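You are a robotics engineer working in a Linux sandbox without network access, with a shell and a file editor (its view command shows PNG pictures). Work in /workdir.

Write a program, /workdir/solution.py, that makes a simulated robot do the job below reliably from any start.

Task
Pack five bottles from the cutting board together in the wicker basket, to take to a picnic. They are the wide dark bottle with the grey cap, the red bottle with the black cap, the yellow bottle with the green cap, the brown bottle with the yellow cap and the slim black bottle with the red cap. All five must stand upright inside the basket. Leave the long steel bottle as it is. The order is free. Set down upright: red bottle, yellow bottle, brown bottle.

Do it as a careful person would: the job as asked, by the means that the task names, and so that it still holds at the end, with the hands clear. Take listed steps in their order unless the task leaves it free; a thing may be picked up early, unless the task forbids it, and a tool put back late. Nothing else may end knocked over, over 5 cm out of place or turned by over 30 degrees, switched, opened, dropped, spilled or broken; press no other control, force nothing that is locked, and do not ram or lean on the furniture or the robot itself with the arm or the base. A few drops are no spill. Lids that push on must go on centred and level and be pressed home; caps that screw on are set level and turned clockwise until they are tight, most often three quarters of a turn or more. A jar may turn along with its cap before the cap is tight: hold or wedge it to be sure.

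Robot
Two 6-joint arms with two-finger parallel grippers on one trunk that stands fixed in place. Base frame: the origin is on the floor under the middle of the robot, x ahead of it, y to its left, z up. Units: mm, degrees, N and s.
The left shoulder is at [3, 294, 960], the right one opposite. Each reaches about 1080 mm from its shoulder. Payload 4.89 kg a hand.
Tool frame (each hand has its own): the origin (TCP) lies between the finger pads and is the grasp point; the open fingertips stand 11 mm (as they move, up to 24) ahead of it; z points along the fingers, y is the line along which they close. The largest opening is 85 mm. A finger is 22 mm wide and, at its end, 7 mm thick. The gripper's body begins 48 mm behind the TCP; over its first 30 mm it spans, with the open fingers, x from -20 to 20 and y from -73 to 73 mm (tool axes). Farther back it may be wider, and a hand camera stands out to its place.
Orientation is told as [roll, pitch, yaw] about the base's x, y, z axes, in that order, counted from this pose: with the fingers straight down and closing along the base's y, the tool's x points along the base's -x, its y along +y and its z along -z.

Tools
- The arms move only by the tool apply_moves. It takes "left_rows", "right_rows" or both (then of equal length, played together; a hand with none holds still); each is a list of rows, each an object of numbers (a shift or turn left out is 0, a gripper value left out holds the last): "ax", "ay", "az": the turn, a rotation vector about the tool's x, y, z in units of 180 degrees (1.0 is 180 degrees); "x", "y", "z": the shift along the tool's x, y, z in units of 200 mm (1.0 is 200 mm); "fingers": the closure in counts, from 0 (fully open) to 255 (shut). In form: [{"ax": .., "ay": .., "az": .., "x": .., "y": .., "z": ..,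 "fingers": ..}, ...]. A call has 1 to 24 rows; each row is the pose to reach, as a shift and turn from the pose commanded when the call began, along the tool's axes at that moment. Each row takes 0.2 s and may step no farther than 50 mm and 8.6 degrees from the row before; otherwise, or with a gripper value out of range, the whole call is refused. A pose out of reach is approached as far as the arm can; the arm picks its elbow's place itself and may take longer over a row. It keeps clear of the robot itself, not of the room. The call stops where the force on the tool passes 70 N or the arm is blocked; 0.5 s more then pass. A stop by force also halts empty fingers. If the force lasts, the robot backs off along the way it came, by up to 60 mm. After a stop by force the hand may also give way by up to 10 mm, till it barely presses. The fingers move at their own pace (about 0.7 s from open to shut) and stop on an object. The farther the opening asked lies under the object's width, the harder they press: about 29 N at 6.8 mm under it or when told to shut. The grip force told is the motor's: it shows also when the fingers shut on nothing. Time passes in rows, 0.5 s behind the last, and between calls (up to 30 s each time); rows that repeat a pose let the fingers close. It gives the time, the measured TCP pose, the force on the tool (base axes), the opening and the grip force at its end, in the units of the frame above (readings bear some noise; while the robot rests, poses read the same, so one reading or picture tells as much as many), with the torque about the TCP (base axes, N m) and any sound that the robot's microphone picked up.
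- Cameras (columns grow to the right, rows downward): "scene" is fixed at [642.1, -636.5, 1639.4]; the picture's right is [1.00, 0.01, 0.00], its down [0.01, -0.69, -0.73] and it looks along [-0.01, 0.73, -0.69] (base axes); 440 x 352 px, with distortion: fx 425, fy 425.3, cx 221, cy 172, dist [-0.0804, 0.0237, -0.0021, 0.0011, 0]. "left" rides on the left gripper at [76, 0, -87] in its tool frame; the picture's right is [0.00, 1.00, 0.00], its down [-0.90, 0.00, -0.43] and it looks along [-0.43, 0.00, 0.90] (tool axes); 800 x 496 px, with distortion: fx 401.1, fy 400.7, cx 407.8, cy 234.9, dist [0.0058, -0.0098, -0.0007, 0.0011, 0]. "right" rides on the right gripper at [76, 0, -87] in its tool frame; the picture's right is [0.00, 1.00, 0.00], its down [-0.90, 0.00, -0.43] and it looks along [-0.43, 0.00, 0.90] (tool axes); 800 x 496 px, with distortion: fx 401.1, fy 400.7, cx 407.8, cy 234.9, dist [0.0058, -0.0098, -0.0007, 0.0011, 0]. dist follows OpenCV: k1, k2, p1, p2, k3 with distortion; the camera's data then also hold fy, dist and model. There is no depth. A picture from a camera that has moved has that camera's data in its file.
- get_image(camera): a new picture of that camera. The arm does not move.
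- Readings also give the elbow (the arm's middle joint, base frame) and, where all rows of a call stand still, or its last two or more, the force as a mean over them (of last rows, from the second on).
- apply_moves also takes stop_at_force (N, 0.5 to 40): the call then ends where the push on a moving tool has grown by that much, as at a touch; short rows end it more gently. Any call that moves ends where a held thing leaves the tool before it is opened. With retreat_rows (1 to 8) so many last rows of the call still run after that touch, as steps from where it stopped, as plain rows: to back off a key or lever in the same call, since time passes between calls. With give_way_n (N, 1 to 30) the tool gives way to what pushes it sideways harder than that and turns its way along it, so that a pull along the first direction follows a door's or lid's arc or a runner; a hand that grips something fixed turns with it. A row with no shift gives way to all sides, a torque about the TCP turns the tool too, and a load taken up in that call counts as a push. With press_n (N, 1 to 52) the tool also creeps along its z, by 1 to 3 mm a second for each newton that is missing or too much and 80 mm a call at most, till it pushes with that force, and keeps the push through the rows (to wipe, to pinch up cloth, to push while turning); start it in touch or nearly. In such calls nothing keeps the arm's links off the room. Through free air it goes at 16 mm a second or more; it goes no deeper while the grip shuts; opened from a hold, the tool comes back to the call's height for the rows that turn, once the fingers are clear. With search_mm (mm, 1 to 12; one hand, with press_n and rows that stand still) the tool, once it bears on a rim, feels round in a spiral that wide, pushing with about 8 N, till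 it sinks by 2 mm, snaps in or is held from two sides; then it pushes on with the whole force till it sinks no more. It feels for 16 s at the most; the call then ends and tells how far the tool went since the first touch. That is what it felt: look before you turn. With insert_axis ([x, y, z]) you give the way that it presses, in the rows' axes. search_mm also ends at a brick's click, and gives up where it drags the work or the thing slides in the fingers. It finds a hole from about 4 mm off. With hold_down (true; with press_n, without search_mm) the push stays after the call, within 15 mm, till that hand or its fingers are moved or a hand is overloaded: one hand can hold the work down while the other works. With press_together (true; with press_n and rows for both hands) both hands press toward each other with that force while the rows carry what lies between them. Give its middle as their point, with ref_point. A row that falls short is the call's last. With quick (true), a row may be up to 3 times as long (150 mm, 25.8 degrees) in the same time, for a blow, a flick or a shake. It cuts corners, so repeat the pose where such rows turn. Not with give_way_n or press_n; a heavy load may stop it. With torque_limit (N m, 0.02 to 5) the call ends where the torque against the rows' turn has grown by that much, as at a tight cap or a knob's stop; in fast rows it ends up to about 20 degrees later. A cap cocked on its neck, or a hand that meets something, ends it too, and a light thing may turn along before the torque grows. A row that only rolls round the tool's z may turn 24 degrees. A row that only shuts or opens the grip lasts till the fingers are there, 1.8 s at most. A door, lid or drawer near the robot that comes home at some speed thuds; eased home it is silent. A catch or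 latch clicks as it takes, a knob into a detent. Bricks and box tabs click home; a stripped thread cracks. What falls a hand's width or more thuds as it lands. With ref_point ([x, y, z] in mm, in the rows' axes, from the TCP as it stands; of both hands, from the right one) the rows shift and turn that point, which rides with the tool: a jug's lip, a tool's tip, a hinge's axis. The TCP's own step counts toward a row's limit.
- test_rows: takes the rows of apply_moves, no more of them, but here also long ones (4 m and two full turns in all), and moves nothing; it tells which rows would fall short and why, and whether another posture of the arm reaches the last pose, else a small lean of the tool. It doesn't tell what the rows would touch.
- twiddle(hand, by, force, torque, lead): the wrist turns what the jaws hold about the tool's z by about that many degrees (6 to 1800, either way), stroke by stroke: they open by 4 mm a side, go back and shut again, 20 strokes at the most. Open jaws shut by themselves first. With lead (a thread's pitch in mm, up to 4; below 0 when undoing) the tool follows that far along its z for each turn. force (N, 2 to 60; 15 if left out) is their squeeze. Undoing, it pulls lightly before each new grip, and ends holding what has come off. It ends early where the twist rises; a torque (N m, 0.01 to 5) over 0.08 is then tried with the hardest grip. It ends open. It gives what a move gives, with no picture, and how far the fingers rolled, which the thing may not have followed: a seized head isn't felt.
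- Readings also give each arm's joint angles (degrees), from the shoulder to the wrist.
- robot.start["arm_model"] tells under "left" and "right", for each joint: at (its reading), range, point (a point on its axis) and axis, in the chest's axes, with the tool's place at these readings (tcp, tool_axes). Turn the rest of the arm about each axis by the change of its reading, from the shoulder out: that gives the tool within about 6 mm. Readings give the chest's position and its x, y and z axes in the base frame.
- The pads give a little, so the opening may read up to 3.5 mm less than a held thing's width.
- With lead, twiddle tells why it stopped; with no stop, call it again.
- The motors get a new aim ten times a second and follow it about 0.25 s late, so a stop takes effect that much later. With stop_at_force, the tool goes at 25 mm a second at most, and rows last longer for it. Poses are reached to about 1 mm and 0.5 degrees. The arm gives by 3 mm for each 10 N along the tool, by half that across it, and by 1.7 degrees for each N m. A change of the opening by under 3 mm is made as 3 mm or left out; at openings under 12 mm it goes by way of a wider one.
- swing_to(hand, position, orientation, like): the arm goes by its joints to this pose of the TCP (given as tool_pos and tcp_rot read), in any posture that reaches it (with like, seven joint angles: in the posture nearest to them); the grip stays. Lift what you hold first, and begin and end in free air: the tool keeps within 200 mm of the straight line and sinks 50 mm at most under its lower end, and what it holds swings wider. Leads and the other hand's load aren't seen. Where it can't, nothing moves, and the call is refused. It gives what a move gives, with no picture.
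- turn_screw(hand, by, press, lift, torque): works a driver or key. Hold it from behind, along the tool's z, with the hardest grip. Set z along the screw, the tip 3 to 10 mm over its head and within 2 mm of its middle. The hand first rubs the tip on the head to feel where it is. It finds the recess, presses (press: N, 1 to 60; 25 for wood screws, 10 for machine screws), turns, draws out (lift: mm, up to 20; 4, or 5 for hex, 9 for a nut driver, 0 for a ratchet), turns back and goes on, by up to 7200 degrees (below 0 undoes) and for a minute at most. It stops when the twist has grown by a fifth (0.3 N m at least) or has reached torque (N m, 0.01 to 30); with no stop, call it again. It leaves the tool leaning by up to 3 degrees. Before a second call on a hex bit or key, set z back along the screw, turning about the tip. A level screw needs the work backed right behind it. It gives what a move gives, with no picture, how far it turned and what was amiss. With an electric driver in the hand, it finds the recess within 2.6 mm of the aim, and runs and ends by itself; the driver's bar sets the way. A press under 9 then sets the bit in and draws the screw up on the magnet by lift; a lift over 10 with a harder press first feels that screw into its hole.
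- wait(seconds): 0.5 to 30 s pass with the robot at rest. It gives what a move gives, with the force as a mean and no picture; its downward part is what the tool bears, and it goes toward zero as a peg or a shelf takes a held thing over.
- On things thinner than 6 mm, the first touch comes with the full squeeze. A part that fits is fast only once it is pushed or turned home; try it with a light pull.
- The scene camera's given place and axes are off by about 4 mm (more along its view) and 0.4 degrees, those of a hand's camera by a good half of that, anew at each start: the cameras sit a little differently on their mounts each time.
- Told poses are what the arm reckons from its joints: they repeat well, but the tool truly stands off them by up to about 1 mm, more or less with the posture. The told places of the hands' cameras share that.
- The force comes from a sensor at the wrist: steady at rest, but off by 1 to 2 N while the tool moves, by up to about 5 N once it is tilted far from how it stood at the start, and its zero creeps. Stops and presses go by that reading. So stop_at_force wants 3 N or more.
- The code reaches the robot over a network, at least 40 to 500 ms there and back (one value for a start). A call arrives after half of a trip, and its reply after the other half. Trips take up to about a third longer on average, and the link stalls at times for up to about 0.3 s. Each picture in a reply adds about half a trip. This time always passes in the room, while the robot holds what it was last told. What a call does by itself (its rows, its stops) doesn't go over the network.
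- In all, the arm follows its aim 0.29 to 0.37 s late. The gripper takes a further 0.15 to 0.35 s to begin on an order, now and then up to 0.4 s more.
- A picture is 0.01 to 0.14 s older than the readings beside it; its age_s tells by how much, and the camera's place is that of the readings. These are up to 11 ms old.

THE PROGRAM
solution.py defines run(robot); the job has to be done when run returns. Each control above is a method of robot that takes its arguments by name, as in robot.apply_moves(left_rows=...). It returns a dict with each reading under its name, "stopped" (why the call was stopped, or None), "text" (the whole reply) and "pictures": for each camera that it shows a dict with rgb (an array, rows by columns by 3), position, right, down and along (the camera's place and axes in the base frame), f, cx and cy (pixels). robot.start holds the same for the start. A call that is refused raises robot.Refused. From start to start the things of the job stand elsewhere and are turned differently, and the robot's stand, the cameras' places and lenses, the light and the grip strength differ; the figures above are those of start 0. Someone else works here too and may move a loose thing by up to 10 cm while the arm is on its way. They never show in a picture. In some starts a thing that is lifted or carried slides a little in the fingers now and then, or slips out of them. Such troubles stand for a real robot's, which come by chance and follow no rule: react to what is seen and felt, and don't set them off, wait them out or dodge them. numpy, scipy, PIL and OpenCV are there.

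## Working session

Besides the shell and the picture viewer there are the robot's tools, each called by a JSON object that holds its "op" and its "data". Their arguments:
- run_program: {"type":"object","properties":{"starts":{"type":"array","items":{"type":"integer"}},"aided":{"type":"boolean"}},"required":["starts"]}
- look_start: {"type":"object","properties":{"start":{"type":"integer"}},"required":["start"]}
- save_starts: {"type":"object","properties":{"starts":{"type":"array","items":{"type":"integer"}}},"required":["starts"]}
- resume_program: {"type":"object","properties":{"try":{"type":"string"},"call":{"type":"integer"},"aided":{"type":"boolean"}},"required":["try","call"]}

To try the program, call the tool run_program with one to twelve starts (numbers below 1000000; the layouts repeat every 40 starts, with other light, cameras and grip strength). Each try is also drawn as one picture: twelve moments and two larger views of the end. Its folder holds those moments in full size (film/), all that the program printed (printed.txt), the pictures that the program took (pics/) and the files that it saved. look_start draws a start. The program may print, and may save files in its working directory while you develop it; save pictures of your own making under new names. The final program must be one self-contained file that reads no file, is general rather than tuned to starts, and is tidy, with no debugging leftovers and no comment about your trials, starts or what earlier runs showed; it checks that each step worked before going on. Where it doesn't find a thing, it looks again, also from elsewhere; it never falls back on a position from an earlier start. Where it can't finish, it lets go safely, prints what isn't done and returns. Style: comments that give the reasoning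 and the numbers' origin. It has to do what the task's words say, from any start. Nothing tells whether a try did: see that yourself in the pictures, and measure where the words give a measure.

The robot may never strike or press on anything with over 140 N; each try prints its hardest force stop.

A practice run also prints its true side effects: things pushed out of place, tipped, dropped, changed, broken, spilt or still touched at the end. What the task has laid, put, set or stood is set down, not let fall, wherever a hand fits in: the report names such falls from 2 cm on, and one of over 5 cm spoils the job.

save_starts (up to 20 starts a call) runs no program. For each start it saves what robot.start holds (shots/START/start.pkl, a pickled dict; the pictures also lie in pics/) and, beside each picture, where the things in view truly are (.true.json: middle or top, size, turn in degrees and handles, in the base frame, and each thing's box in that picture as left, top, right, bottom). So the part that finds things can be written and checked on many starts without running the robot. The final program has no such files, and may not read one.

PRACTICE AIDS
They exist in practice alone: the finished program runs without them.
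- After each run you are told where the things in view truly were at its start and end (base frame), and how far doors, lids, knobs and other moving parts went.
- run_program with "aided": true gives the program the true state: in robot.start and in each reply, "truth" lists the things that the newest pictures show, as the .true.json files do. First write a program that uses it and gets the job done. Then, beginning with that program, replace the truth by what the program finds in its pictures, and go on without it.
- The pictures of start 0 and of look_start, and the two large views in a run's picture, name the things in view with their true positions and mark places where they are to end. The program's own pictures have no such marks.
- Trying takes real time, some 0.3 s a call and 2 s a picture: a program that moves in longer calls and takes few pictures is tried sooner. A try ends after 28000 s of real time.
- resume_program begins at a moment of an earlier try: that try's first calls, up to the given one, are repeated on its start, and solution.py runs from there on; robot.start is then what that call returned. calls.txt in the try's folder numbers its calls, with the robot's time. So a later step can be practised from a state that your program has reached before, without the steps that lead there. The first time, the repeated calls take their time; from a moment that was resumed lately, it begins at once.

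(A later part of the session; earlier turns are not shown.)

{"op": "run_program", "data": {"starts": [90,91,92,93,94,95,96,97,98,121], "aided": true}}

```text
start 90: the program ran to its end; ended at 300 s after 112 calls; force stops 0; side effects: none; picture: runs/017_start90/film.png
truly, at the start (base frame, mm): greens bottle middle [817.0, -120.0, 1005.0], turned -160.0 degrees; woven basket top [680.0, -40.0, 939.0], turned -90.0 degrees; hot sauce bottle middle [829.0, 172.0, 1009.0], turned -121.0 degrees; lemon juice bottle middle [669.0, 189.0, 1004.0], turned 96.0 degrees; sesame oil bottle middle [857.0, 64.0, 1009.0], turned 116.0 degrees; soy sauce bottle middle [751.0, 154.0, 1024.0], turned -99.0 degrees; woven basket middle [680.0, -40.0, 984.0], turned -90.0 degrees; greens bottle cap middle [817.0, -120.0, 1072.0], turned -160.0 degrees; freezer door middle [475.0, 594.0, 1319.0], turned to 0.0 degrees (shut 0.0, open 115.0)
truly, at the end (base frame, mm): greens bottle middle [697.0, -57.0, 1011.0], turned -140.0 degrees; hot sauce bottle middle [643.0, -34.0, 1014.0], turned -111.0 degrees; lemon juice bottle middle [648.0, 20.0, 1009.0], turned 87.0 degrees; sesame oil bottle middle [645.0, -100.0, 1014.0], turned 114.0 degrees; soy sauce bottle middle [705.0, 10.0, 1029.0], turned -109.0 degrees; greens bottle cap middle [697.0, -57.0, 1078.0], turned -140.0 degrees; woven basket middle [680.0, -40.0, 984.0], turned -90.0 degrees; freezer door middle [475.0, 594.0, 1319.0], turned to 0.0 degrees (shut 0.0, open 115.0)
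truly, parts that move: freezer door turns from 0 (shut) to 115 (open) degrees: 0 at the start, 0 to 0 on the way, 0 at the end; faucet lever turns from 0 (shut) to 32 (open) degrees: -0 at the start, -0 to -0 on the way, -0 at the end; disposal switch turns from 0 (shut) to 44 (open) degrees: -0 at the start, -0 to -0 on the way, -0 at the end; faucet spout turns from 0 (shut) to 95 (open) degrees: 0 at the start, 0 to 0 on the way, 0 at the end
All five bottles stand in the basket.

start 91: the program ran to its end; ended at 280 s after 111 calls; force stops 0; side effects: none; picture: runs/017_start91/film.png
truly, at the start (base frame, mm): greens bottle middle [847.0, -101.0, 1005.0], turned -113.0 degrees; hot sauce bottle middle [822.0, 204.0, 1009.0], turned -9.0 degrees; lemon juice bottle middle [635.0, 103.0, 1004.0], turned -88.0 degrees; sesame oil bottle middle [659.0, 212.0, 1009.0], turned 163.0 degrees; soy sauce bottle middle [849.0, 111.0, 1024.0], turned 18.0 degrees; sweetener box middle [614.0, -545.0, 992.0], turned -98.0 degrees; kitchen timer dial middle [452.0, -861.0, 953.0], turned to 0.0 degrees (shut 0.0, open 330.0); pasta server middle [704.0, -694.0, 996.0], turned -88.0 degrees; kitchen timer middle [452.0, -860.0, 927.0], turned -90.0 degrees; dish soap spray bottle middle [525.0, -903.0, 1056.0], turned -152.0 degrees; freezer door middle [475.0, 594.0, 1319.0], turned to 0.0 degrees (shut 0.0, open 115.0); woven basket middle [680.0, -40.0, 984.0], turned -90.0 degrees; tea tablets box middle [615.0, -895.0, 994.0], turned -140.0 degrees; plastic cup middle [766.0, -625.0, 975.0], turned -90.0 degrees
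truly, at the end (base frame, mm): greens bottle middle [658.0, -71.0, 1011.0], turned -113.0 degrees; woven basket top [680.0, -40.0, 939.0], turned -90.0 degrees; hot sauce bottle middle [715.0, -101.0, 1014.0], turned 61.0 degrees; lemon juice bottle middle [712.0, 18.0, 1009.0], turned -79.0 degrees; sesame oil bottle middle [715.0, -37.0, 1014.0], turned 153.0 degrees; soy sauce bottle middle [654.0, 6.0, 1029.0], turned 18.0 degrees; greens bottle cap middle [659.0, -71.0, 1078.0], turned -113.0 degrees; woven basket middle [680.0, -40.0, 984.0], turned -90.0 degrees; freezer door middle [475.0, 594.0, 1319.0], turned to 0.0 degrees (shut 0.0, open 115.0)
truly, parts that move: kitchen timer dial turns from 0 (shut) to 330 (open) degrees: 0 at the start, 0 to 0 on the way, 0 at the end; freezer door turns from 0 (shut) to 115 (open) degrees: 0 at the start, 0 to 0 on the way, 0 at the end; faucet spout turns from 0 (shut) to 95 (open) degrees: 0 at the start, 0 to 0 on the way, 0 at the end; faucet lever turns from 0 (shut) to 32 (open) degrees: -0 at the start, -0 to -0 on the way, -0 at the end; disposal switch turns from 0 (shut) to 44 (open) degrees: -0 at the start, -0 to -0 on the way, -0 at the end
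All five bottles stand in the basket.

start 92: the program ran to its end; ended at 381 s after 149 calls; force stops 0; side effects: none; picture: runs/017_start92/film.png
truly, at the start (base frame, mm): greens bottle middle [884.0, -200.0, 1005.0], turned 6.0 degrees; woven basket top [730.0, -140.0, 939.0], turned -90.0 degrees; hot sauce bottle middle [695.0, 10.0, 1009.0], turned -90.0 degrees; lemon juice bottle middle [698.0, 110.0, 1004.0], turned 3.0 degrees; sesame oil bottle middle [862.0, -13.0, 1009.0], turned -159.0 degrees; soy sauce bottle middle [941.0, 117.0, 1023.0], turned -4.0 degrees; woven basket middle [730.0, -140.0, 984.0], turned -90.0 degrees; freezer door middle [525.0, 494.0, 1319.0], turned to 0.0 degrees (shut 0.0, open 115.0); greens bottle cap middle [884.0, -200.0, 1072.0], turned 6.0 degrees
truly, at the end (base frame, mm): greens bottle middle [752.0, -113.0, 1011.0], turned -27.0 degrees; woven basket top [730.0, -140.0, 939.0], turned -90.0 degrees; hot sauce bottle middle [695.0, -142.0, 1014.0], turned -120.0 degrees; lemon juice bottle middle [702.0, -195.0, 1009.0], turned 34.0 degrees; sesame oil bottle middle [694.0, -80.0, 1014.0], turned -69.0 degrees; soy sauce bottle middle [758.0, -185.0, 1029.0], turned 25.0 degrees; greens bottle cap middle [752.0, -113.0, 1078.0], turned -27.0 degrees; freezer door middle [525.0, 494.0, 1319.0], turned to 0.0 degrees (shut 0.0, open 115.0); woven basket middle [730.0, -140.0, 984.0], turned -90.0 degrees
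truly, parts that move: freezer door turns from 0 (shut) to 115 (open) degrees: 0 at the start, 0 to 0 on the way, 0 at the end; faucet spout turns from 0 (shut) to 95 (open) degrees: 0 at the start, 0 to 0 on the way, 0 at the end; faucet lever turns from 0 (shut) to 32 (open) degrees: -0 at the start, -0 to -0 on the way, -0 at the end
  slip call 38 h 102 depth -61 r 37.0
Looking again: the wide dark bottle slipped out of the fingers.
All five bottles stand in the basket.

start 93: the program ran to its end; ended at 305 s after 111 calls; force stops 0; side effects: none; picture: runs/017_start93/film.png
truly, at the start (base frame, mm): greens bottle middle [840.0, -70.0, 1005.0], turned 113.0 degrees; woven basket top [680.0, -40.0, 939.0], turned -90.0 degrees; hot sauce bottle middle [641.0, 211.0, 1009.0], turned -83.0 degrees; lemon juice bottle middle [842.0, 167.0, 1004.0], turned -135.0 degrees; sesame oil bottle middle [735.0, 185.0, 1009.0], turned -90.0 degrees; soy sauce bottle middle [837.0, 47.0, 1024.0], turned -166.0 degrees; woven basket middle [680.0, -40.0, 984.0], turned -90.0 degrees; greens bottle cap middle [841.0, -70.0, 1072.0], turned 113.0 degrees; freezer door middle [475.0, 594.0, 1319.0], turned to 0.0 degrees (shut 0.0, open 115.0)
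truly, at the end (base frame, mm): greens bottle middle [703.0, -16.0, 1011.0], turned 103.0 degrees; woven basket top [680.0, -40.0, 939.0], turned -90.0 degrees; hot sauce bottle middle [645.0, -45.0, 1014.0], turned -104.0 degrees; lemon juice bottle middle [654.0, -98.0, 1009.0], turned -90.0 degrees; sesame oil bottle middle [645.0, 21.0, 1014.0], turned -20.0 degrees; soy sauce bottle middle [713.0, -86.0, 1029.0], turned -156.0 degrees; greens bottle cap middle [703.0, -16.0, 1078.0], turned 103.0 degrees; woven basket middle [680.0, -40.0, 984.0], turned -90.0 degrees; freezer door middle [475.0, 594.0, 1319.0], turned to 0.0 degrees (shut 0.0, open 115.0)
truly, parts that move: freezer door turns from 0 (shut) to 115 (open) degrees: 0 at the start, 0 to 0 on the way, 0 at the end; faucet spout turns from 0 (shut) to 95 (open) degrees: 0 at the start, 0 to 0 on the way, 0 at the end; faucet lever turns from 0 (shut) to 32 (open) degrees: -0 at the start, -0 to -0 on the way, -0 at the end; disposal switch turns from 0 (shut) to 44 (open) degrees: -0 at the start, -0 to -0 on the way, -0 at the end
All five bottles stand in the basket.

start 94: the program ran to its end; ended at 313 s after 112 calls; force stops 0; side effects: none; picture: runs/017_start94/film.png
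truly, at the start (base frame, mm): greens bottle middle [837.0, -86.0, 1005.0], turned 100.0 degrees; woven basket top [680.0, -90.0, 939.0], turned -90.0 degrees; hot sauce bottle middle [815.0, 137.0, 1009.0], turned 109.0 degrees; lemon juice bottle middle [654.0, 123.0, 1004.0], turned -100.0 degrees; sesame oil bottle middle [737.0, 155.0, 1009.0], turned 99.0 degrees; soy sauce bottle middle [813.0, 24.0, 1024.0], turned 28.0 degrees; woven basket middle [680.0, -90.0, 984.0], turned -90.0 degrees; freezer door middle [475.0, 544.0, 1319.0], turned to 0.0 degrees (shut 0.0, open 115.0); greens bottle cap middle [837.0, -86.0, 1072.0], turned 100.0 degrees
truly, at the end (base frame, mm): greens bottle middle [657.0, -124.0, 1011.0], turned 100.0 degrees; woven basket top [680.0, -90.0, 939.0], turned -90.0 degrees; hot sauce bottle middle [719.0, -152.0, 1014.0], turned 179.0 degrees; lemon juice bottle middle [714.0, -34.0, 1009.0], turned -100.0 degrees; sesame oil bottle middle [714.0, -91.0, 1014.0], turned 109.0 degrees; soy sauce bottle middle [656.0, -48.0, 1029.0], turned 28.0 degrees; greens bottle cap middle [657.0, -124.0, 1078.0], turned 100.0 degrees; freezer door middle [475.0, 544.0, 1319.0], turned to 0.0 degrees (shut 0.0, open 115.0); woven basket middle [680.0, -90.0, 984.0], turned -90.0 degrees
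truly, parts that move: freezer door turns from 0 (shut) to 115 (open) degrees: 0 at the start, 0 to 0 on the way, 0 at the end; faucet spout turns from 0 (shut) to 95 (open) degrees: 0 at the start, 0 to 0 on the way, 0 at the end; faucet lever turns from 0 (shut) to 32 (open) degrees: -0 at the start, -0 to -0 on the way, -0 at the end
All five bottles stand in the basket.

start 95: the program ran to its end; ended at 458 s after 159 calls; force stops 0; side effects: none; picture: runs/017_start95/film.png
truly, at the start (base frame, mm): greens bottle middle [842.0, 57.0, 1005.0], turned -159.0 degrees; woven basket top [680.0, -90.0, 939.0], turned -90.0 degrees; hot sauce bottle middle [645.0, 60.0, 1009.0], turned -90.0 degrees; lemon juice bottle middle [645.0, 166.0, 1004.0], turned 131.0 degrees; sesame oil bottle middle [735.0, 135.0, 1009.0], turned -90.0 degrees; soy sauce bottle middle [839.0, -70.0, 1024.0], turned -138.0 degrees; woven basket middle [680.0, -90.0, 984.0], turned -90.0 degrees; freezer door middle [475.0, 544.0, 1319.0], turned to 0.0 degrees (shut 0.0, open 115.0)
truly, at the end (base frame, mm): greens bottle middle [703.0, -57.0, 1011.0], turned -164.0 degrees; woven basket top [680.0, -90.0, 939.0], turned -90.0 degrees; hot sauce bottle middle [643.0, -29.0, 1014.0], turned -21.0 degrees; lemon juice bottle middle [653.0, -148.0, 1009.0], turned 151.0 degrees; sesame oil bottle middle [645.0, -91.0, 1014.0], turned -110.0 degrees; soy sauce bottle middle [709.0, -129.0, 1029.0], turned -119.0 degrees; greens bottle cap middle [703.0, -57.0, 1078.0], turned -164.0 degrees; freezer door middle [475.0, 544.0, 1319.0], turned to 0.0 degrees (shut 0.0, open 115.0); woven basket middle [680.0, -90.0, 984.0], turned -90.0 degrees
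truly, parts that move: freezer door turns from 0 (shut) to 115 (open) degrees: 0 at the start, 0 to 0 on the way, 0 at the end; faucet spout turns from 0 (shut) to 95 (open) degrees: 0 at the start, 0 to 0 on the way, 0 at the end; faucet lever turns from 0 (shut) to 32 (open) degrees: -0 at the start, -0 to -0 on the way, -0 at the end
  slip call 38 h 121 depth -62 r 37.0
Looking again: the wide dark bottle slipped out of the fingers.
  slip call 54 h 64 depth -61 r 37.0
Looking again: the wide dark bottle slipped out of the fingers.
All five bottles stand in the basket.

start 96: the program ran to its end; ended at 294 s after 107 calls; force stops 0; side effects: none; picture: runs/017_start96/film.png
truly, at the start (base frame, mm): greens bottle middle [828.0, -149.0, 1005.0], turned 174.0 degrees; woven basket top [680.0, -90.0, 939.0], turned -90.0 degrees; hot sauce bottle middle [645.0, 60.0, 1009.0], turned -90.0 degrees; lemon juice bottle middle [647.0, 125.0, 1004.0], turned 0.0 degrees; sesame oil bottle middle [778.0, 140.0, 1009.0], turned 144.0 degrees; soy sauce bottle middle [841.0, 21.0, 1024.0], turned 174.0 degrees; freezer door middle [475.0, 544.0, 1319.0], turned to 0.0 degrees (shut 0.0, open 115.0); woven basket middle [680.0, -90.0, 984.0], turned -90.0 degrees; greens bottle cap middle [829.0, -149.0, 1072.0], turned 174.0 degrees
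truly, at the end (base frame, mm): greens bottle middle [656.0, -114.0, 1011.0], turned 174.0 degrees; hot sauce bottle middle [716.0, -91.0, 1014.0], turned -120.0 degrees; lemon juice bottle middle [649.0, -39.0, 1009.0], turned 50.0 degrees; sesame oil bottle middle [716.0, -152.0, 1014.0], turned -146.0 degrees; soy sauce bottle middle [708.0, -35.0, 1029.0], turned -176.0 degrees; greens bottle cap middle [657.0, -114.0, 1078.0], turned 174.0 degrees; freezer door middle [475.0, 544.0, 1319.0], turned to 0.0 degrees (shut 0.0, open 115.0); woven basket middle [680.0, -90.0, 984.0], turned -90.0 degrees
truly, parts that move: freezer door turns from 0 (shut) to 115 (open) degrees: 0 at the start, 0 to 0 on the way, 0 at the end; faucet spout turns from 0 (shut) to 95 (open) degrees: 0 at the start, 0 to 0 on the way, 0 at the end; faucet lever turns from 0 (shut) to 32 (open) degrees: -0 at the start, -0 to -0 on the way, -0 at the end; disposal switch turns from 0 (shut) to 44 (open) degrees: -0 at the start, -0 to -0 on the way, -0 at the end
All five bottles stand in the basket.

start 97: the program ran to its end; ended at 316 s after 110 calls; force stops 0; side effects: none; picture: runs/017_start97/film.png
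truly, at the start (base frame, mm): greens bottle middle [890.0, -77.0, 1005.0], turned -156.0 degrees; hot sauce bottle middle [823.0, 148.0, 1009.0], turned -87.0 degrees; lemon juice bottle middle [892.0, 91.0, 1004.0], turned -67.0 degrees; sesame oil bottle middle [685.0, 216.0, 1009.0], turned -6.0 degrees; soy sauce bottle middle [826.0, 219.0, 1024.0], turned 18.0 degrees; woven basket middle [748.0, -88.0, 984.0], turned 87.0 degrees; freezer door middle [525.0, 594.0, 1319.0], turned to 0.0 degrees (shut 0.0, open 115.0)
truly, at the end (base frame, mm): greens bottle middle [732.0, -94.0, 1011.0], turned -125.0 degrees; hot sauce bottle middle [705.0, -150.0, 1014.0], turned -127.0 degrees; lemon juice bottle middle [773.0, -149.0, 1009.0], turned -27.0 degrees; sesame oil bottle middle [713.0, -27.0, 1014.0], turned -15.0 degrees; soy sauce bottle middle [779.0, -35.0, 1029.0], turned -2.0 degrees; greens bottle cap middle [733.0, -95.0, 1078.0], turned -125.0 degrees; woven basket middle [748.0, -88.0, 984.0], turned 87.0 degrees; freezer door middle [525.0, 594.0, 1319.0], turned to 0.0 degrees (shut 0.0, open 115.0)
truly, parts that move: freezer door turns from 0 (shut) to 115 (open) degrees: 0 at the start, 0 to 0 on the way, 0 at the end; faucet spout turns from 0 (shut) to 95 (open) degrees: 0 at the start, 0 to 0 on the way, 0 at the end; faucet lever turns from 0 (shut) to 32 (open) degrees: -0 at the start, -0 to -0 on the way, -0 at the end; disposal switch turns from 0 (shut) to 44 (open) degrees: -0 at the start, -0 to -0 on the way, -0 at the end
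All five bottles stand in the basket.

start 98: the program ran to its end; ended at 305 s after 110 calls; force stops 0; side effects: none; picture: runs/017_start98/film.png
truly, at the start (base frame, mm): greens bottle middle [835.0, -203.0, 1005.0], turned -175.0 degrees; woven basket top [680.0, -140.0, 939.0], turned -90.0 degrees; hot sauce bottle middle [679.0, 10.0, 1009.0], turned 154.0 degrees; lemon juice bottle middle [812.0, 52.0, 1004.0], turned 172.0 degrees; sesame oil bottle middle [735.0, 85.0, 1009.0], turned -90.0 degrees; soy sauce bottle middle [830.0, -33.0, 1024.0], turned 149.0 degrees; woven basket middle [680.0, -140.0, 984.0], turned -90.0 degrees; freezer door middle [475.0, 494.0, 1319.0], turned to 0.0 degrees (shut 0.0, open 115.0); greens bottle cap middle [836.0, -203.0, 1072.0], turned -175.0 degrees
truly, at the end (base frame, mm): greens bottle middle [705.0, -111.0, 1011.0], turned -175.0 degrees; hot sauce bottle middle [645.0, -143.0, 1014.0], turned 124.0 degrees; lemon juice bottle middle [655.0, -194.0, 1009.0], turned -157.0 degrees; sesame oil bottle middle [642.0, -77.0, 1014.0], turned -1.0 degrees; soy sauce bottle middle [716.0, -189.0, 1029.0], turned 149.0 degrees; greens bottle cap middle [705.0, -111.0, 1078.0], turned -175.0 degrees; freezer door middle [475.0, 494.0, 1319.0], turned to 0.0 degrees (shut 0.0, open 115.0); woven basket middle [680.0, -140.0, 984.0], turned -90.0 degrees
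truly, parts that move: freezer door turns from 0 (shut) to 115 (open) degrees: 0 at the start, 0 to 0 on the way, 0 at the end; faucet spout turns from 0 (shut) to 95 (open) degrees: 0 at the start, 0 to 0 on the way, 0 at the end; faucet lever turns from 0 (shut) to 32 (open) degrees: -0 at the start, -0 to -0 on the way, -0 at the end; disposal switch turns from 0 (shut) to 44 (open) degrees: -0 at the start, -0 to -0 on the way, -0 at the end
All five bottles stand in the basket.

start 121: the program ran to its end; ended at 320 s after 107 calls; force stops 0; side effects: none; picture: runs/017_start121/film.png
truly, at the start (base frame, mm): greens bottle middle [834.0, 11.0, 1005.0], turned 33.0 degrees; woven basket top [680.0, -90.0, 939.0], turned -90.0 degrees; hot sauce bottle middle [712.0, 96.0, 1009.0], turned -160.0 degrees; lemon juice bottle middle [645.0, 145.0, 1004.0], turned -90.0 degrees; sesame oil bottle middle [794.0, 114.0, 1009.0], turned 165.0 degrees; soy sauce bottle middle [879.0, 124.0, 1023.0], turned 16.0 degrees; freezer door middle [475.0, 544.0, 1319.0], turned to 0.0 degrees (shut 0.0, open 115.0); woven basket middle [680.0, -90.0, 984.0], turned -90.0 degrees
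truly, at the end (base frame, mm): greens bottle middle [702.0, -67.0, 1011.0], turned 23.0 degrees; woven basket top [680.0, -90.0, 939.0], turned -90.0 degrees; hot sauce bottle middle [643.0, -94.0, 1014.0], turned 179.0 degrees; lemon juice bottle middle [650.0, -148.0, 1009.0], turned -50.0 degrees; sesame oil bottle middle [645.0, -29.0, 1014.0], turned -124.0 degrees; soy sauce bottle middle [710.0, -143.0, 1029.0], turned 36.0 degrees; greens bottle cap middle [702.0, -67.0, 1078.0], turned 23.0 degrees; freezer door middle [475.0, 544.0, 1319.0], turned to 0.0 degrees (shut 0.0, open 115.0); woven basket middle [680.0, -90.0, 984.0], turned -90.0 degrees
truly, parts that move: freezer door turns from 0 (shut) to 115 (open) degrees: 0 at the start, 0 to 0 on the way, 0 at the end; faucet spout turns from 0 (shut) to 95 (open) degrees: 0 at the start, 0 to 0 on the way, 0 at the end; faucet lever turns from 0 (shut) to 32 (open) degrees: -0 at the start, -0 to -0 on the way, -0 at the end
All five bottles stand in the basket.
```

```bash
cd /workdir; wc -l src/*.py; cat dev/build.sh; cat src/a_geometry.py
```

```text
  309 src/a_geometry.py
  386 src/b_vision.py
  335 src/c_plan.py
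   58 src/d_hand.py
  319 src/e_job.py
 1407 total
cd /workdir; cat src/*.py > solution.py; for f in "$@"; do cat dev/$f.py >> solution.py; done; python -m py_compile solution.py && rm -rf __pycache__; wc -l solution.py
"""Pack five bottles from the cutting board upright into the wicker basket."""

import copy
import functools
import itertools
from contextlib import suppress
from dataclasses import dataclass
from typing import NamedTuple

import cv2
import numpy as np
from scipy.ndimage import maximum_filter, uniform_filter
from scipy.optimize import minimize
from scipy.sparse.csgraph import dijkstra
from scipy.spatial.transform import Rotation

UP = np.array([0.0, 0.0, 1.0])
BOARD_Z = 934.0
BOARD_HALF = np.array([200.0, 202.0])
FRIDGE_GAP = 48.0
BASKET_FLOOR_Z = BOARD_Z + 5
RIM_Z = BOARD_Z + 97
BASKET_HALF = np.array([92.3, 67.5])
BASKET_CORNER = 26.0
RIM_RADIUS = 5.2


def unit(v):
    return v / np.linalg.norm(v, axis=-1, keepdims=True)


def heading(degrees):
    a = np.radians(degrees)
    return np.stack([np.cos(a), np.sin(a), np.zeros_like(a)], -1)


def rounded_box(points, half, corner=0.0, middle=(0, 0, 0)):
    """Signed distance from a centred box with rounded corners, in any dimension."""
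    beyond = [np.abs(points[..., i] - middle[i]) - (half[i] - corner) for i in range(len(half))]
    outside = np.sqrt(sum(np.maximum(b, 0) ** 2 for b in beyond))
    return outside + np.minimum(functools.reduce(np.maximum, beyond), 0) - corner


class Kind:
    def __init__(self, name, body_colour, cap_colour, outline):
        self.name, self.body_colour, self.cap_colour = name, body_colour, cap_colour
        self.outline = np.array(outline, float)
        self.radius = self.outline[0, 0]
        self.cap_radius, self.height = self.outline[-1]
        self.cap_height = self.height - self.outline[-2, 1]
        self.grip_depth = min(10.0, self.cap_height - 10)
        self.tipping_lean = np.degrees(np.arctan(1.8 * self.radius / self.height))

    def radius_at(self, height):
        return np.interp(height, self.outline[:, 1], self.outline[:, 0])

    def distances(self):
        radius, height = np.meshgrid(np.arange(0, 120, 0.5), np.arange(-80, 320, 0.5), indexing="ij")
        inside = (radius <= self.radius_at(height)) & (height >= 0) & (height <= self.height)
        away = [cv2.distanceTransform(m.astype(np.uint8), cv2.DIST_L2, 5) for m in (~inside, inside)]
        return (away[0] - away[1]) / 2


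GREENS = Kind("wide dark bottle", "violet", "grey", [(37, 0), (37, 106), (35, 115), (28, 126), (29.5, 130), (29.5, 146)])
SOY = Kind("slim black bottle", "black", "red", [(28, 0), (28, 108), (24, 128), (13, 157), (15.7, 160), (15.7, 180)])
LEMON = Kind("yellow bottle", "yellow", "green", [(25, 0), (25, 82), (22, 97), (13, 117), (15.7, 120), (15.7, 140)])
SESAME = Kind("brown bottle", "brown", "yellow", [(24, 0), (24, 90), (21, 106), (13, 127), (15.7, 130), (15.7, 150)])
HOT = Kind("red bottle", "red", "dull", [(22, 0), (22, 90), (19.5, 106), (13, 127), (15.7, 130), (15.7, 150)])
KINDS = (GREENS, SOY, LEMON, SESAME, HOT)
STEEL = Kind("steel bottle", "dull", "black", [(35, 0), (35, 188), (31, 201), (24, 208), (26, 210), (26, 235)])


@dataclass(eq=False)
class Bottle:
    kind: Kind
    top: np.ndarray
    axis: np.ndarray

    @classmethod
    def standing(cls, kind, xy, floor):
        return cls(kind, np.array([xy[0], xy[1], floor + kind.height]), UP)

    @property
    def foot(self):
        return self.top - self.kind.height * self.axis

    @property
    def lean(self):
        return np.degrees(np.arccos(np.clip(self.axis[2], -1, 1)))

    @property
    def fallen(self):
        return self.lean > 8

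    @property
    def middle(self):
        return self.top - self.kind.height / 2 * self.axis

    @property
    def lowest(self):
        radii, heights = self.kind.outline.T
        rise = self.axis[..., 2:]
        return self.foot[..., 2] + (heights * rise - radii * np.sqrt(np.maximum(1 - rise ** 2, 0))).min(-1)

    def distance(self, points):
        offset = points - self.foot
        height = offset @ self.axis
        radius = np.sqrt(np.maximum(np.einsum("...i,...i", offset, offset) - height ** 2, 0))
        table = self.kind.distances
        return table[np.minimum(2 * radius + 0.5, len(table) - 1).astype(int),
                     np.clip(2 * height + 160.5, 0, table.shape[1] - 1).astype(int)]

    def spokes(self, count):
        side = unit(np.cross(self.axis, [0.6, 0.8, 0.0] if abs(self.axis[2]) > 0.5 else UP))
        return heading(np.arange(count) * 360 / count) @ np.array([side, np.cross(self.axis, side), self.axis])

    def surface(self):
        heights = np.linspace(0, self.kind.height, int(self.kind.height / 10))
        rings = self.kind.radius_at(heights)[:, None, None] * self.spokes(int(self.kind.radius / 1.5))
        return (self.foot + heights[:, None, None] * self.axis + rings).reshape(-1, 3)


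@dataclass(eq=False)
class Basket:
    middle: np.ndarray
    yaw: float

    @property
    def axes(self):
        return heading(np.array([self.yaw, self.yaw + 90]))[:, :2]

    def local(self, points):
        return (points[..., :2] - self.middle) @ self.axes.T

    def world(self, local):
        return self.middle + local @ self.axes

    def floor(self, point):
        return BASKET_FLOOR_Z if self.depth_inside(point) > 0 else BOARD_Z

    def holds(self, bottle):
        return self.depth_inside(bottle.foot + bottle.kind.radius * bottle.axis) > 0

    def stand(self, bottle):
        return Bottle.standing(bottle.kind, bottle.top, self.floor(bottle.top))

    def depth_inside(self, points):
        return -rounded_box(self.local(points), BASKET_HALF, BASKET_CORNER)

    def ring(self, beyond, count):
        """Places all round the basket, that far beyond the inner side of its wall."""
        local = heading((np.arange(count) + 0.5) * 360 / count)[:, :2] * (BASKET_HALF + beyond)
        for _ in range(8):
            local -= unit(local) * (rounded_box(local, BASKET_HALF, BASKET_CORNER) - beyond)[:, None]
        return self.world(local)

    def surface(self):
        ring = self.ring(RIM_RADIUS, 72)
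        return np.vstack([np.c_[ring, np.full(len(ring), z)] for z in np.arange(RIM_Z, BOARD_Z, -10)])

    def distance(self, points):
        aside = np.abs(self.depth_inside(points) + RIM_RADIUS) - RIM_RADIUS
        above = points[..., 2] - (RIM_Z + RIM_RADIUS)
        return np.hypot(np.maximum(aside, 0), np.maximum(above, 0)) + np.minimum(np.maximum(aside, above), 0)


@dataclass(eq=False)
class Block:
    low: np.ndarray
    high: np.ndarray

    @classmethod
    def around(cls, thing, margin):
        return cls(thing.surface().min(0) - margin, thing.surface().max(0) + margin)

    def distance(self, points):
        return rounded_box(points, (self.high - self.low) / 2, middle=(self.low + self.high) / 2)


def room_blocks(board):
    def block(x, y, top):
        return Block(np.array([board[0] + x[0], board[1] + y[0], 0]), np.array([board[0] + x[1], board[1] + y[1], top]))
    wall = BOARD_HALF[1] + FRIDGE_GAP
    return [block((-260, 600), (-1500, wall), BOARD_Z),
            block((-380, 600), (wall, 1500), 1900),
            block((130, 600), (-350, -210), BOARD_Z + 100),
            block((230, 600), (-1500, wall), BOARD_Z + 170),
            block((-260, 600), (-1500, -430), BOARD_Z + 170)]


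class Pose(NamedTuple):
    p: np.ndarray
    R: np.ndarray

    def at(self, index):
        return Pose(self.p[index], self.R[index])

    def shifted(self, by):
        return Pose(self.p + by, self.R)

    def carry(self, bottle):
        return Bottle(bottle.kind, self.p + self.R @ bottle.top, self.R @ bottle.axis)

    def relative(self, bottle):
        return Bottle(bottle.kind, (bottle.top - self.p) @ self.R, bottle.axis @ self.R)


FINGERS_DOWN = np.diag([-1.0, 1.0, -1.0])


def hand_axes(azimuth, tilt):
    ahead = heading(azimuth)
    sin, cos = (f(np.radians(tilt))[..., None] for f in (np.sin, np.cos))
    x, z = cos * ahead + sin * UP, sin * ahead - cos * UP
    return np.stack([x, np.cross(z, x), z], -1)


def turn_between(a, b):
    return Rotation.from_matrix(a.R.T @ b.R).as_rotvec(degrees=True)


def tilting(a, b):
    normal = np.cross(a, b)
    return Rotation.from_rotvec(unit(normal + 1e-12) * np.arctan2(np.linalg.norm(normal), a @ b)).as_matrix()


def about_z(degrees):
    return np.stack([heading(degrees), heading(degrees + 90), 0 * heading(degrees) + UP], -1)


def blend(a, b, shares):
    turns = Rotation.from_rotvec(shares[:, None] * turn_between(a, b), degrees=True)
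    return Pose(a.p + shares[:, None] * (b.p - a.p), a.R @ turns.as_matrix())


SHOULDER = np.array([60.0, -420.0, 960.0])
UPPER_ARM, FOREARM, WRIST_ASIDE, WRIST_AHEAD, TOOL_LENGTH = 425.0, 392.0, 134.0, 100.0, 242.1
LINK_RADIUS = 50.0


def solve_arm(pose):
    def dot(a, b):
        return np.einsum("...i,...i", a, b)
    x, z = pose.R[..., 0], pose.R[..., 2]
    wrist = pose.p - TOOL_LENGTH * z - SHOULDER
    pan = np.arctan2(wrist[..., 1], wrist[..., 0]) - np.arcsin(
        WRIST_ASIDE / np.maximum(np.hypot(wrist[..., 0], wrist[..., 1]), WRIST_ASIDE))
    ahead, left = heading(np.degrees(pan)), heading(np.degrees(pan) + 90)
    link = unit(np.cross(z, left) + 1e-9)
    knuckle = wrist - WRIST_AHEAD * link
    out, up = dot(knuckle, ahead), knuckle[..., 2]
    bend = np.arccos(np.clip((out ** 2 + up ** 2 - UPPER_ARM ** 2 - FOREARM ** 2) / (2 * UPPER_ARM * FOREARM), -1, 1))
    lift = np.arctan2(out, up) - np.arctan2(FOREARM * np.sin(bend), UPPER_ARM + FOREARM * np.cos(bend))
    pitch = lift + bend - np.arctan2(-link[..., 2], dot(link, ahead))
    swivel = np.arccos(np.clip(dot(z, left), -1, 1))
    roll = np.arctan2(dot(np.cross(x, link), z), -dot(link, x))
    joints = np.degrees(np.stack([pan, lift, 0 * pan, bend, pitch, swivel, roll], -1))
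    elbow = UPPER_ARM * (np.sin(lift)[..., None] * ahead + np.cos(lift)[..., None] * UP)
    forearm_end = knuckle - WRIST_ASIDE * left
    chain = [wrist - 10 * z, knuckle + 15 * left, forearm_end - 20 * left, elbow]
    links = [a + s * (b - a) for a, b in zip(chain, chain[1:]) for s in np.linspace(0, 1, 6)]
    return joints, SHOULDER + np.stack(links, -2)


def reachable(pose, spare=0.0):
    joints = solve_arm(pose)[0]
    low = np.array([-100, -60, -90, 12, -10, 26, -169]) + spare
    high = np.array([100, 100, 90, 138, 208, 154, 171]) - spare * np.array([1, 1, 1, 1, 1, 1, 0.5])
    return ((joints > low) & (joints < high)).all(-1)


def box_skin(x, y, z):
    sides = [np.linspace(a, b, int((b - a) / 9) + 2) for a, b in (x, y, z)]
    grid = np.stack(np.meshgrid(*sides, indexing="ij"), -1)
    skin = np.ones(grid.shape[:3], bool)
    skin[1:-1, 1:-1, 1:-1] = False
    return grid[skin]


def finger_boxes(opening):
    inner = opening / 2
    tip = 11 + np.sqrt(57.5 ** 2 - (inner - 5.7) ** 2) - 44
    return [((-11, 11), (inner, inner + 8), (tip - 8, tip)),
            ((-12, 12), (inner, inner + 16), (tip - 38, tip - 8)),
            ((-14, 14), (inner + 4, inner + 32), (tip - 58, tip - 40)),
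            ((-20, 20), (min(inner, 10), inner + 14), (-78, tip - 46)),
            ((-14, 14), (30, max(inner + 32, 68)), (-94, tip - 62))]


@functools.lru_cache(maxsize=None)
def hand_points(opening):
    finger = np.vstack([box_skin(*box) for box in finger_boxes(opening)])
    rings = [radius * heading(np.arange(0, 360, 15)) + z * UP
             for radius, z in [(28, -80), (38, -90)] + [(41, z) for z in range(-105, -240, -20)]]
    return np.vstack([finger, finger * [1, -1, 1], *rings,
                      box_skin((-56, -48), (-22, 22), (-126, -72)),
                      box_skin((85, 103), (-24, 24), (-118, -74))])


def gauge(poses, points):
    cloud = poses.p[..., None, :] + points @ np.swapaxes(poses.R, -1, -2)
    links = solve_arm(poses)[1]
    return functools.cache(
        lambda thing: np.minimum(thing.distance(cloud).min(-1), thing.distance(links).min(-1) - LINK_RADIUS))


def clearances(poses, points, obstacles):
    return np.stack(list(map(gauge(poses, points), obstacles)), -1)
```

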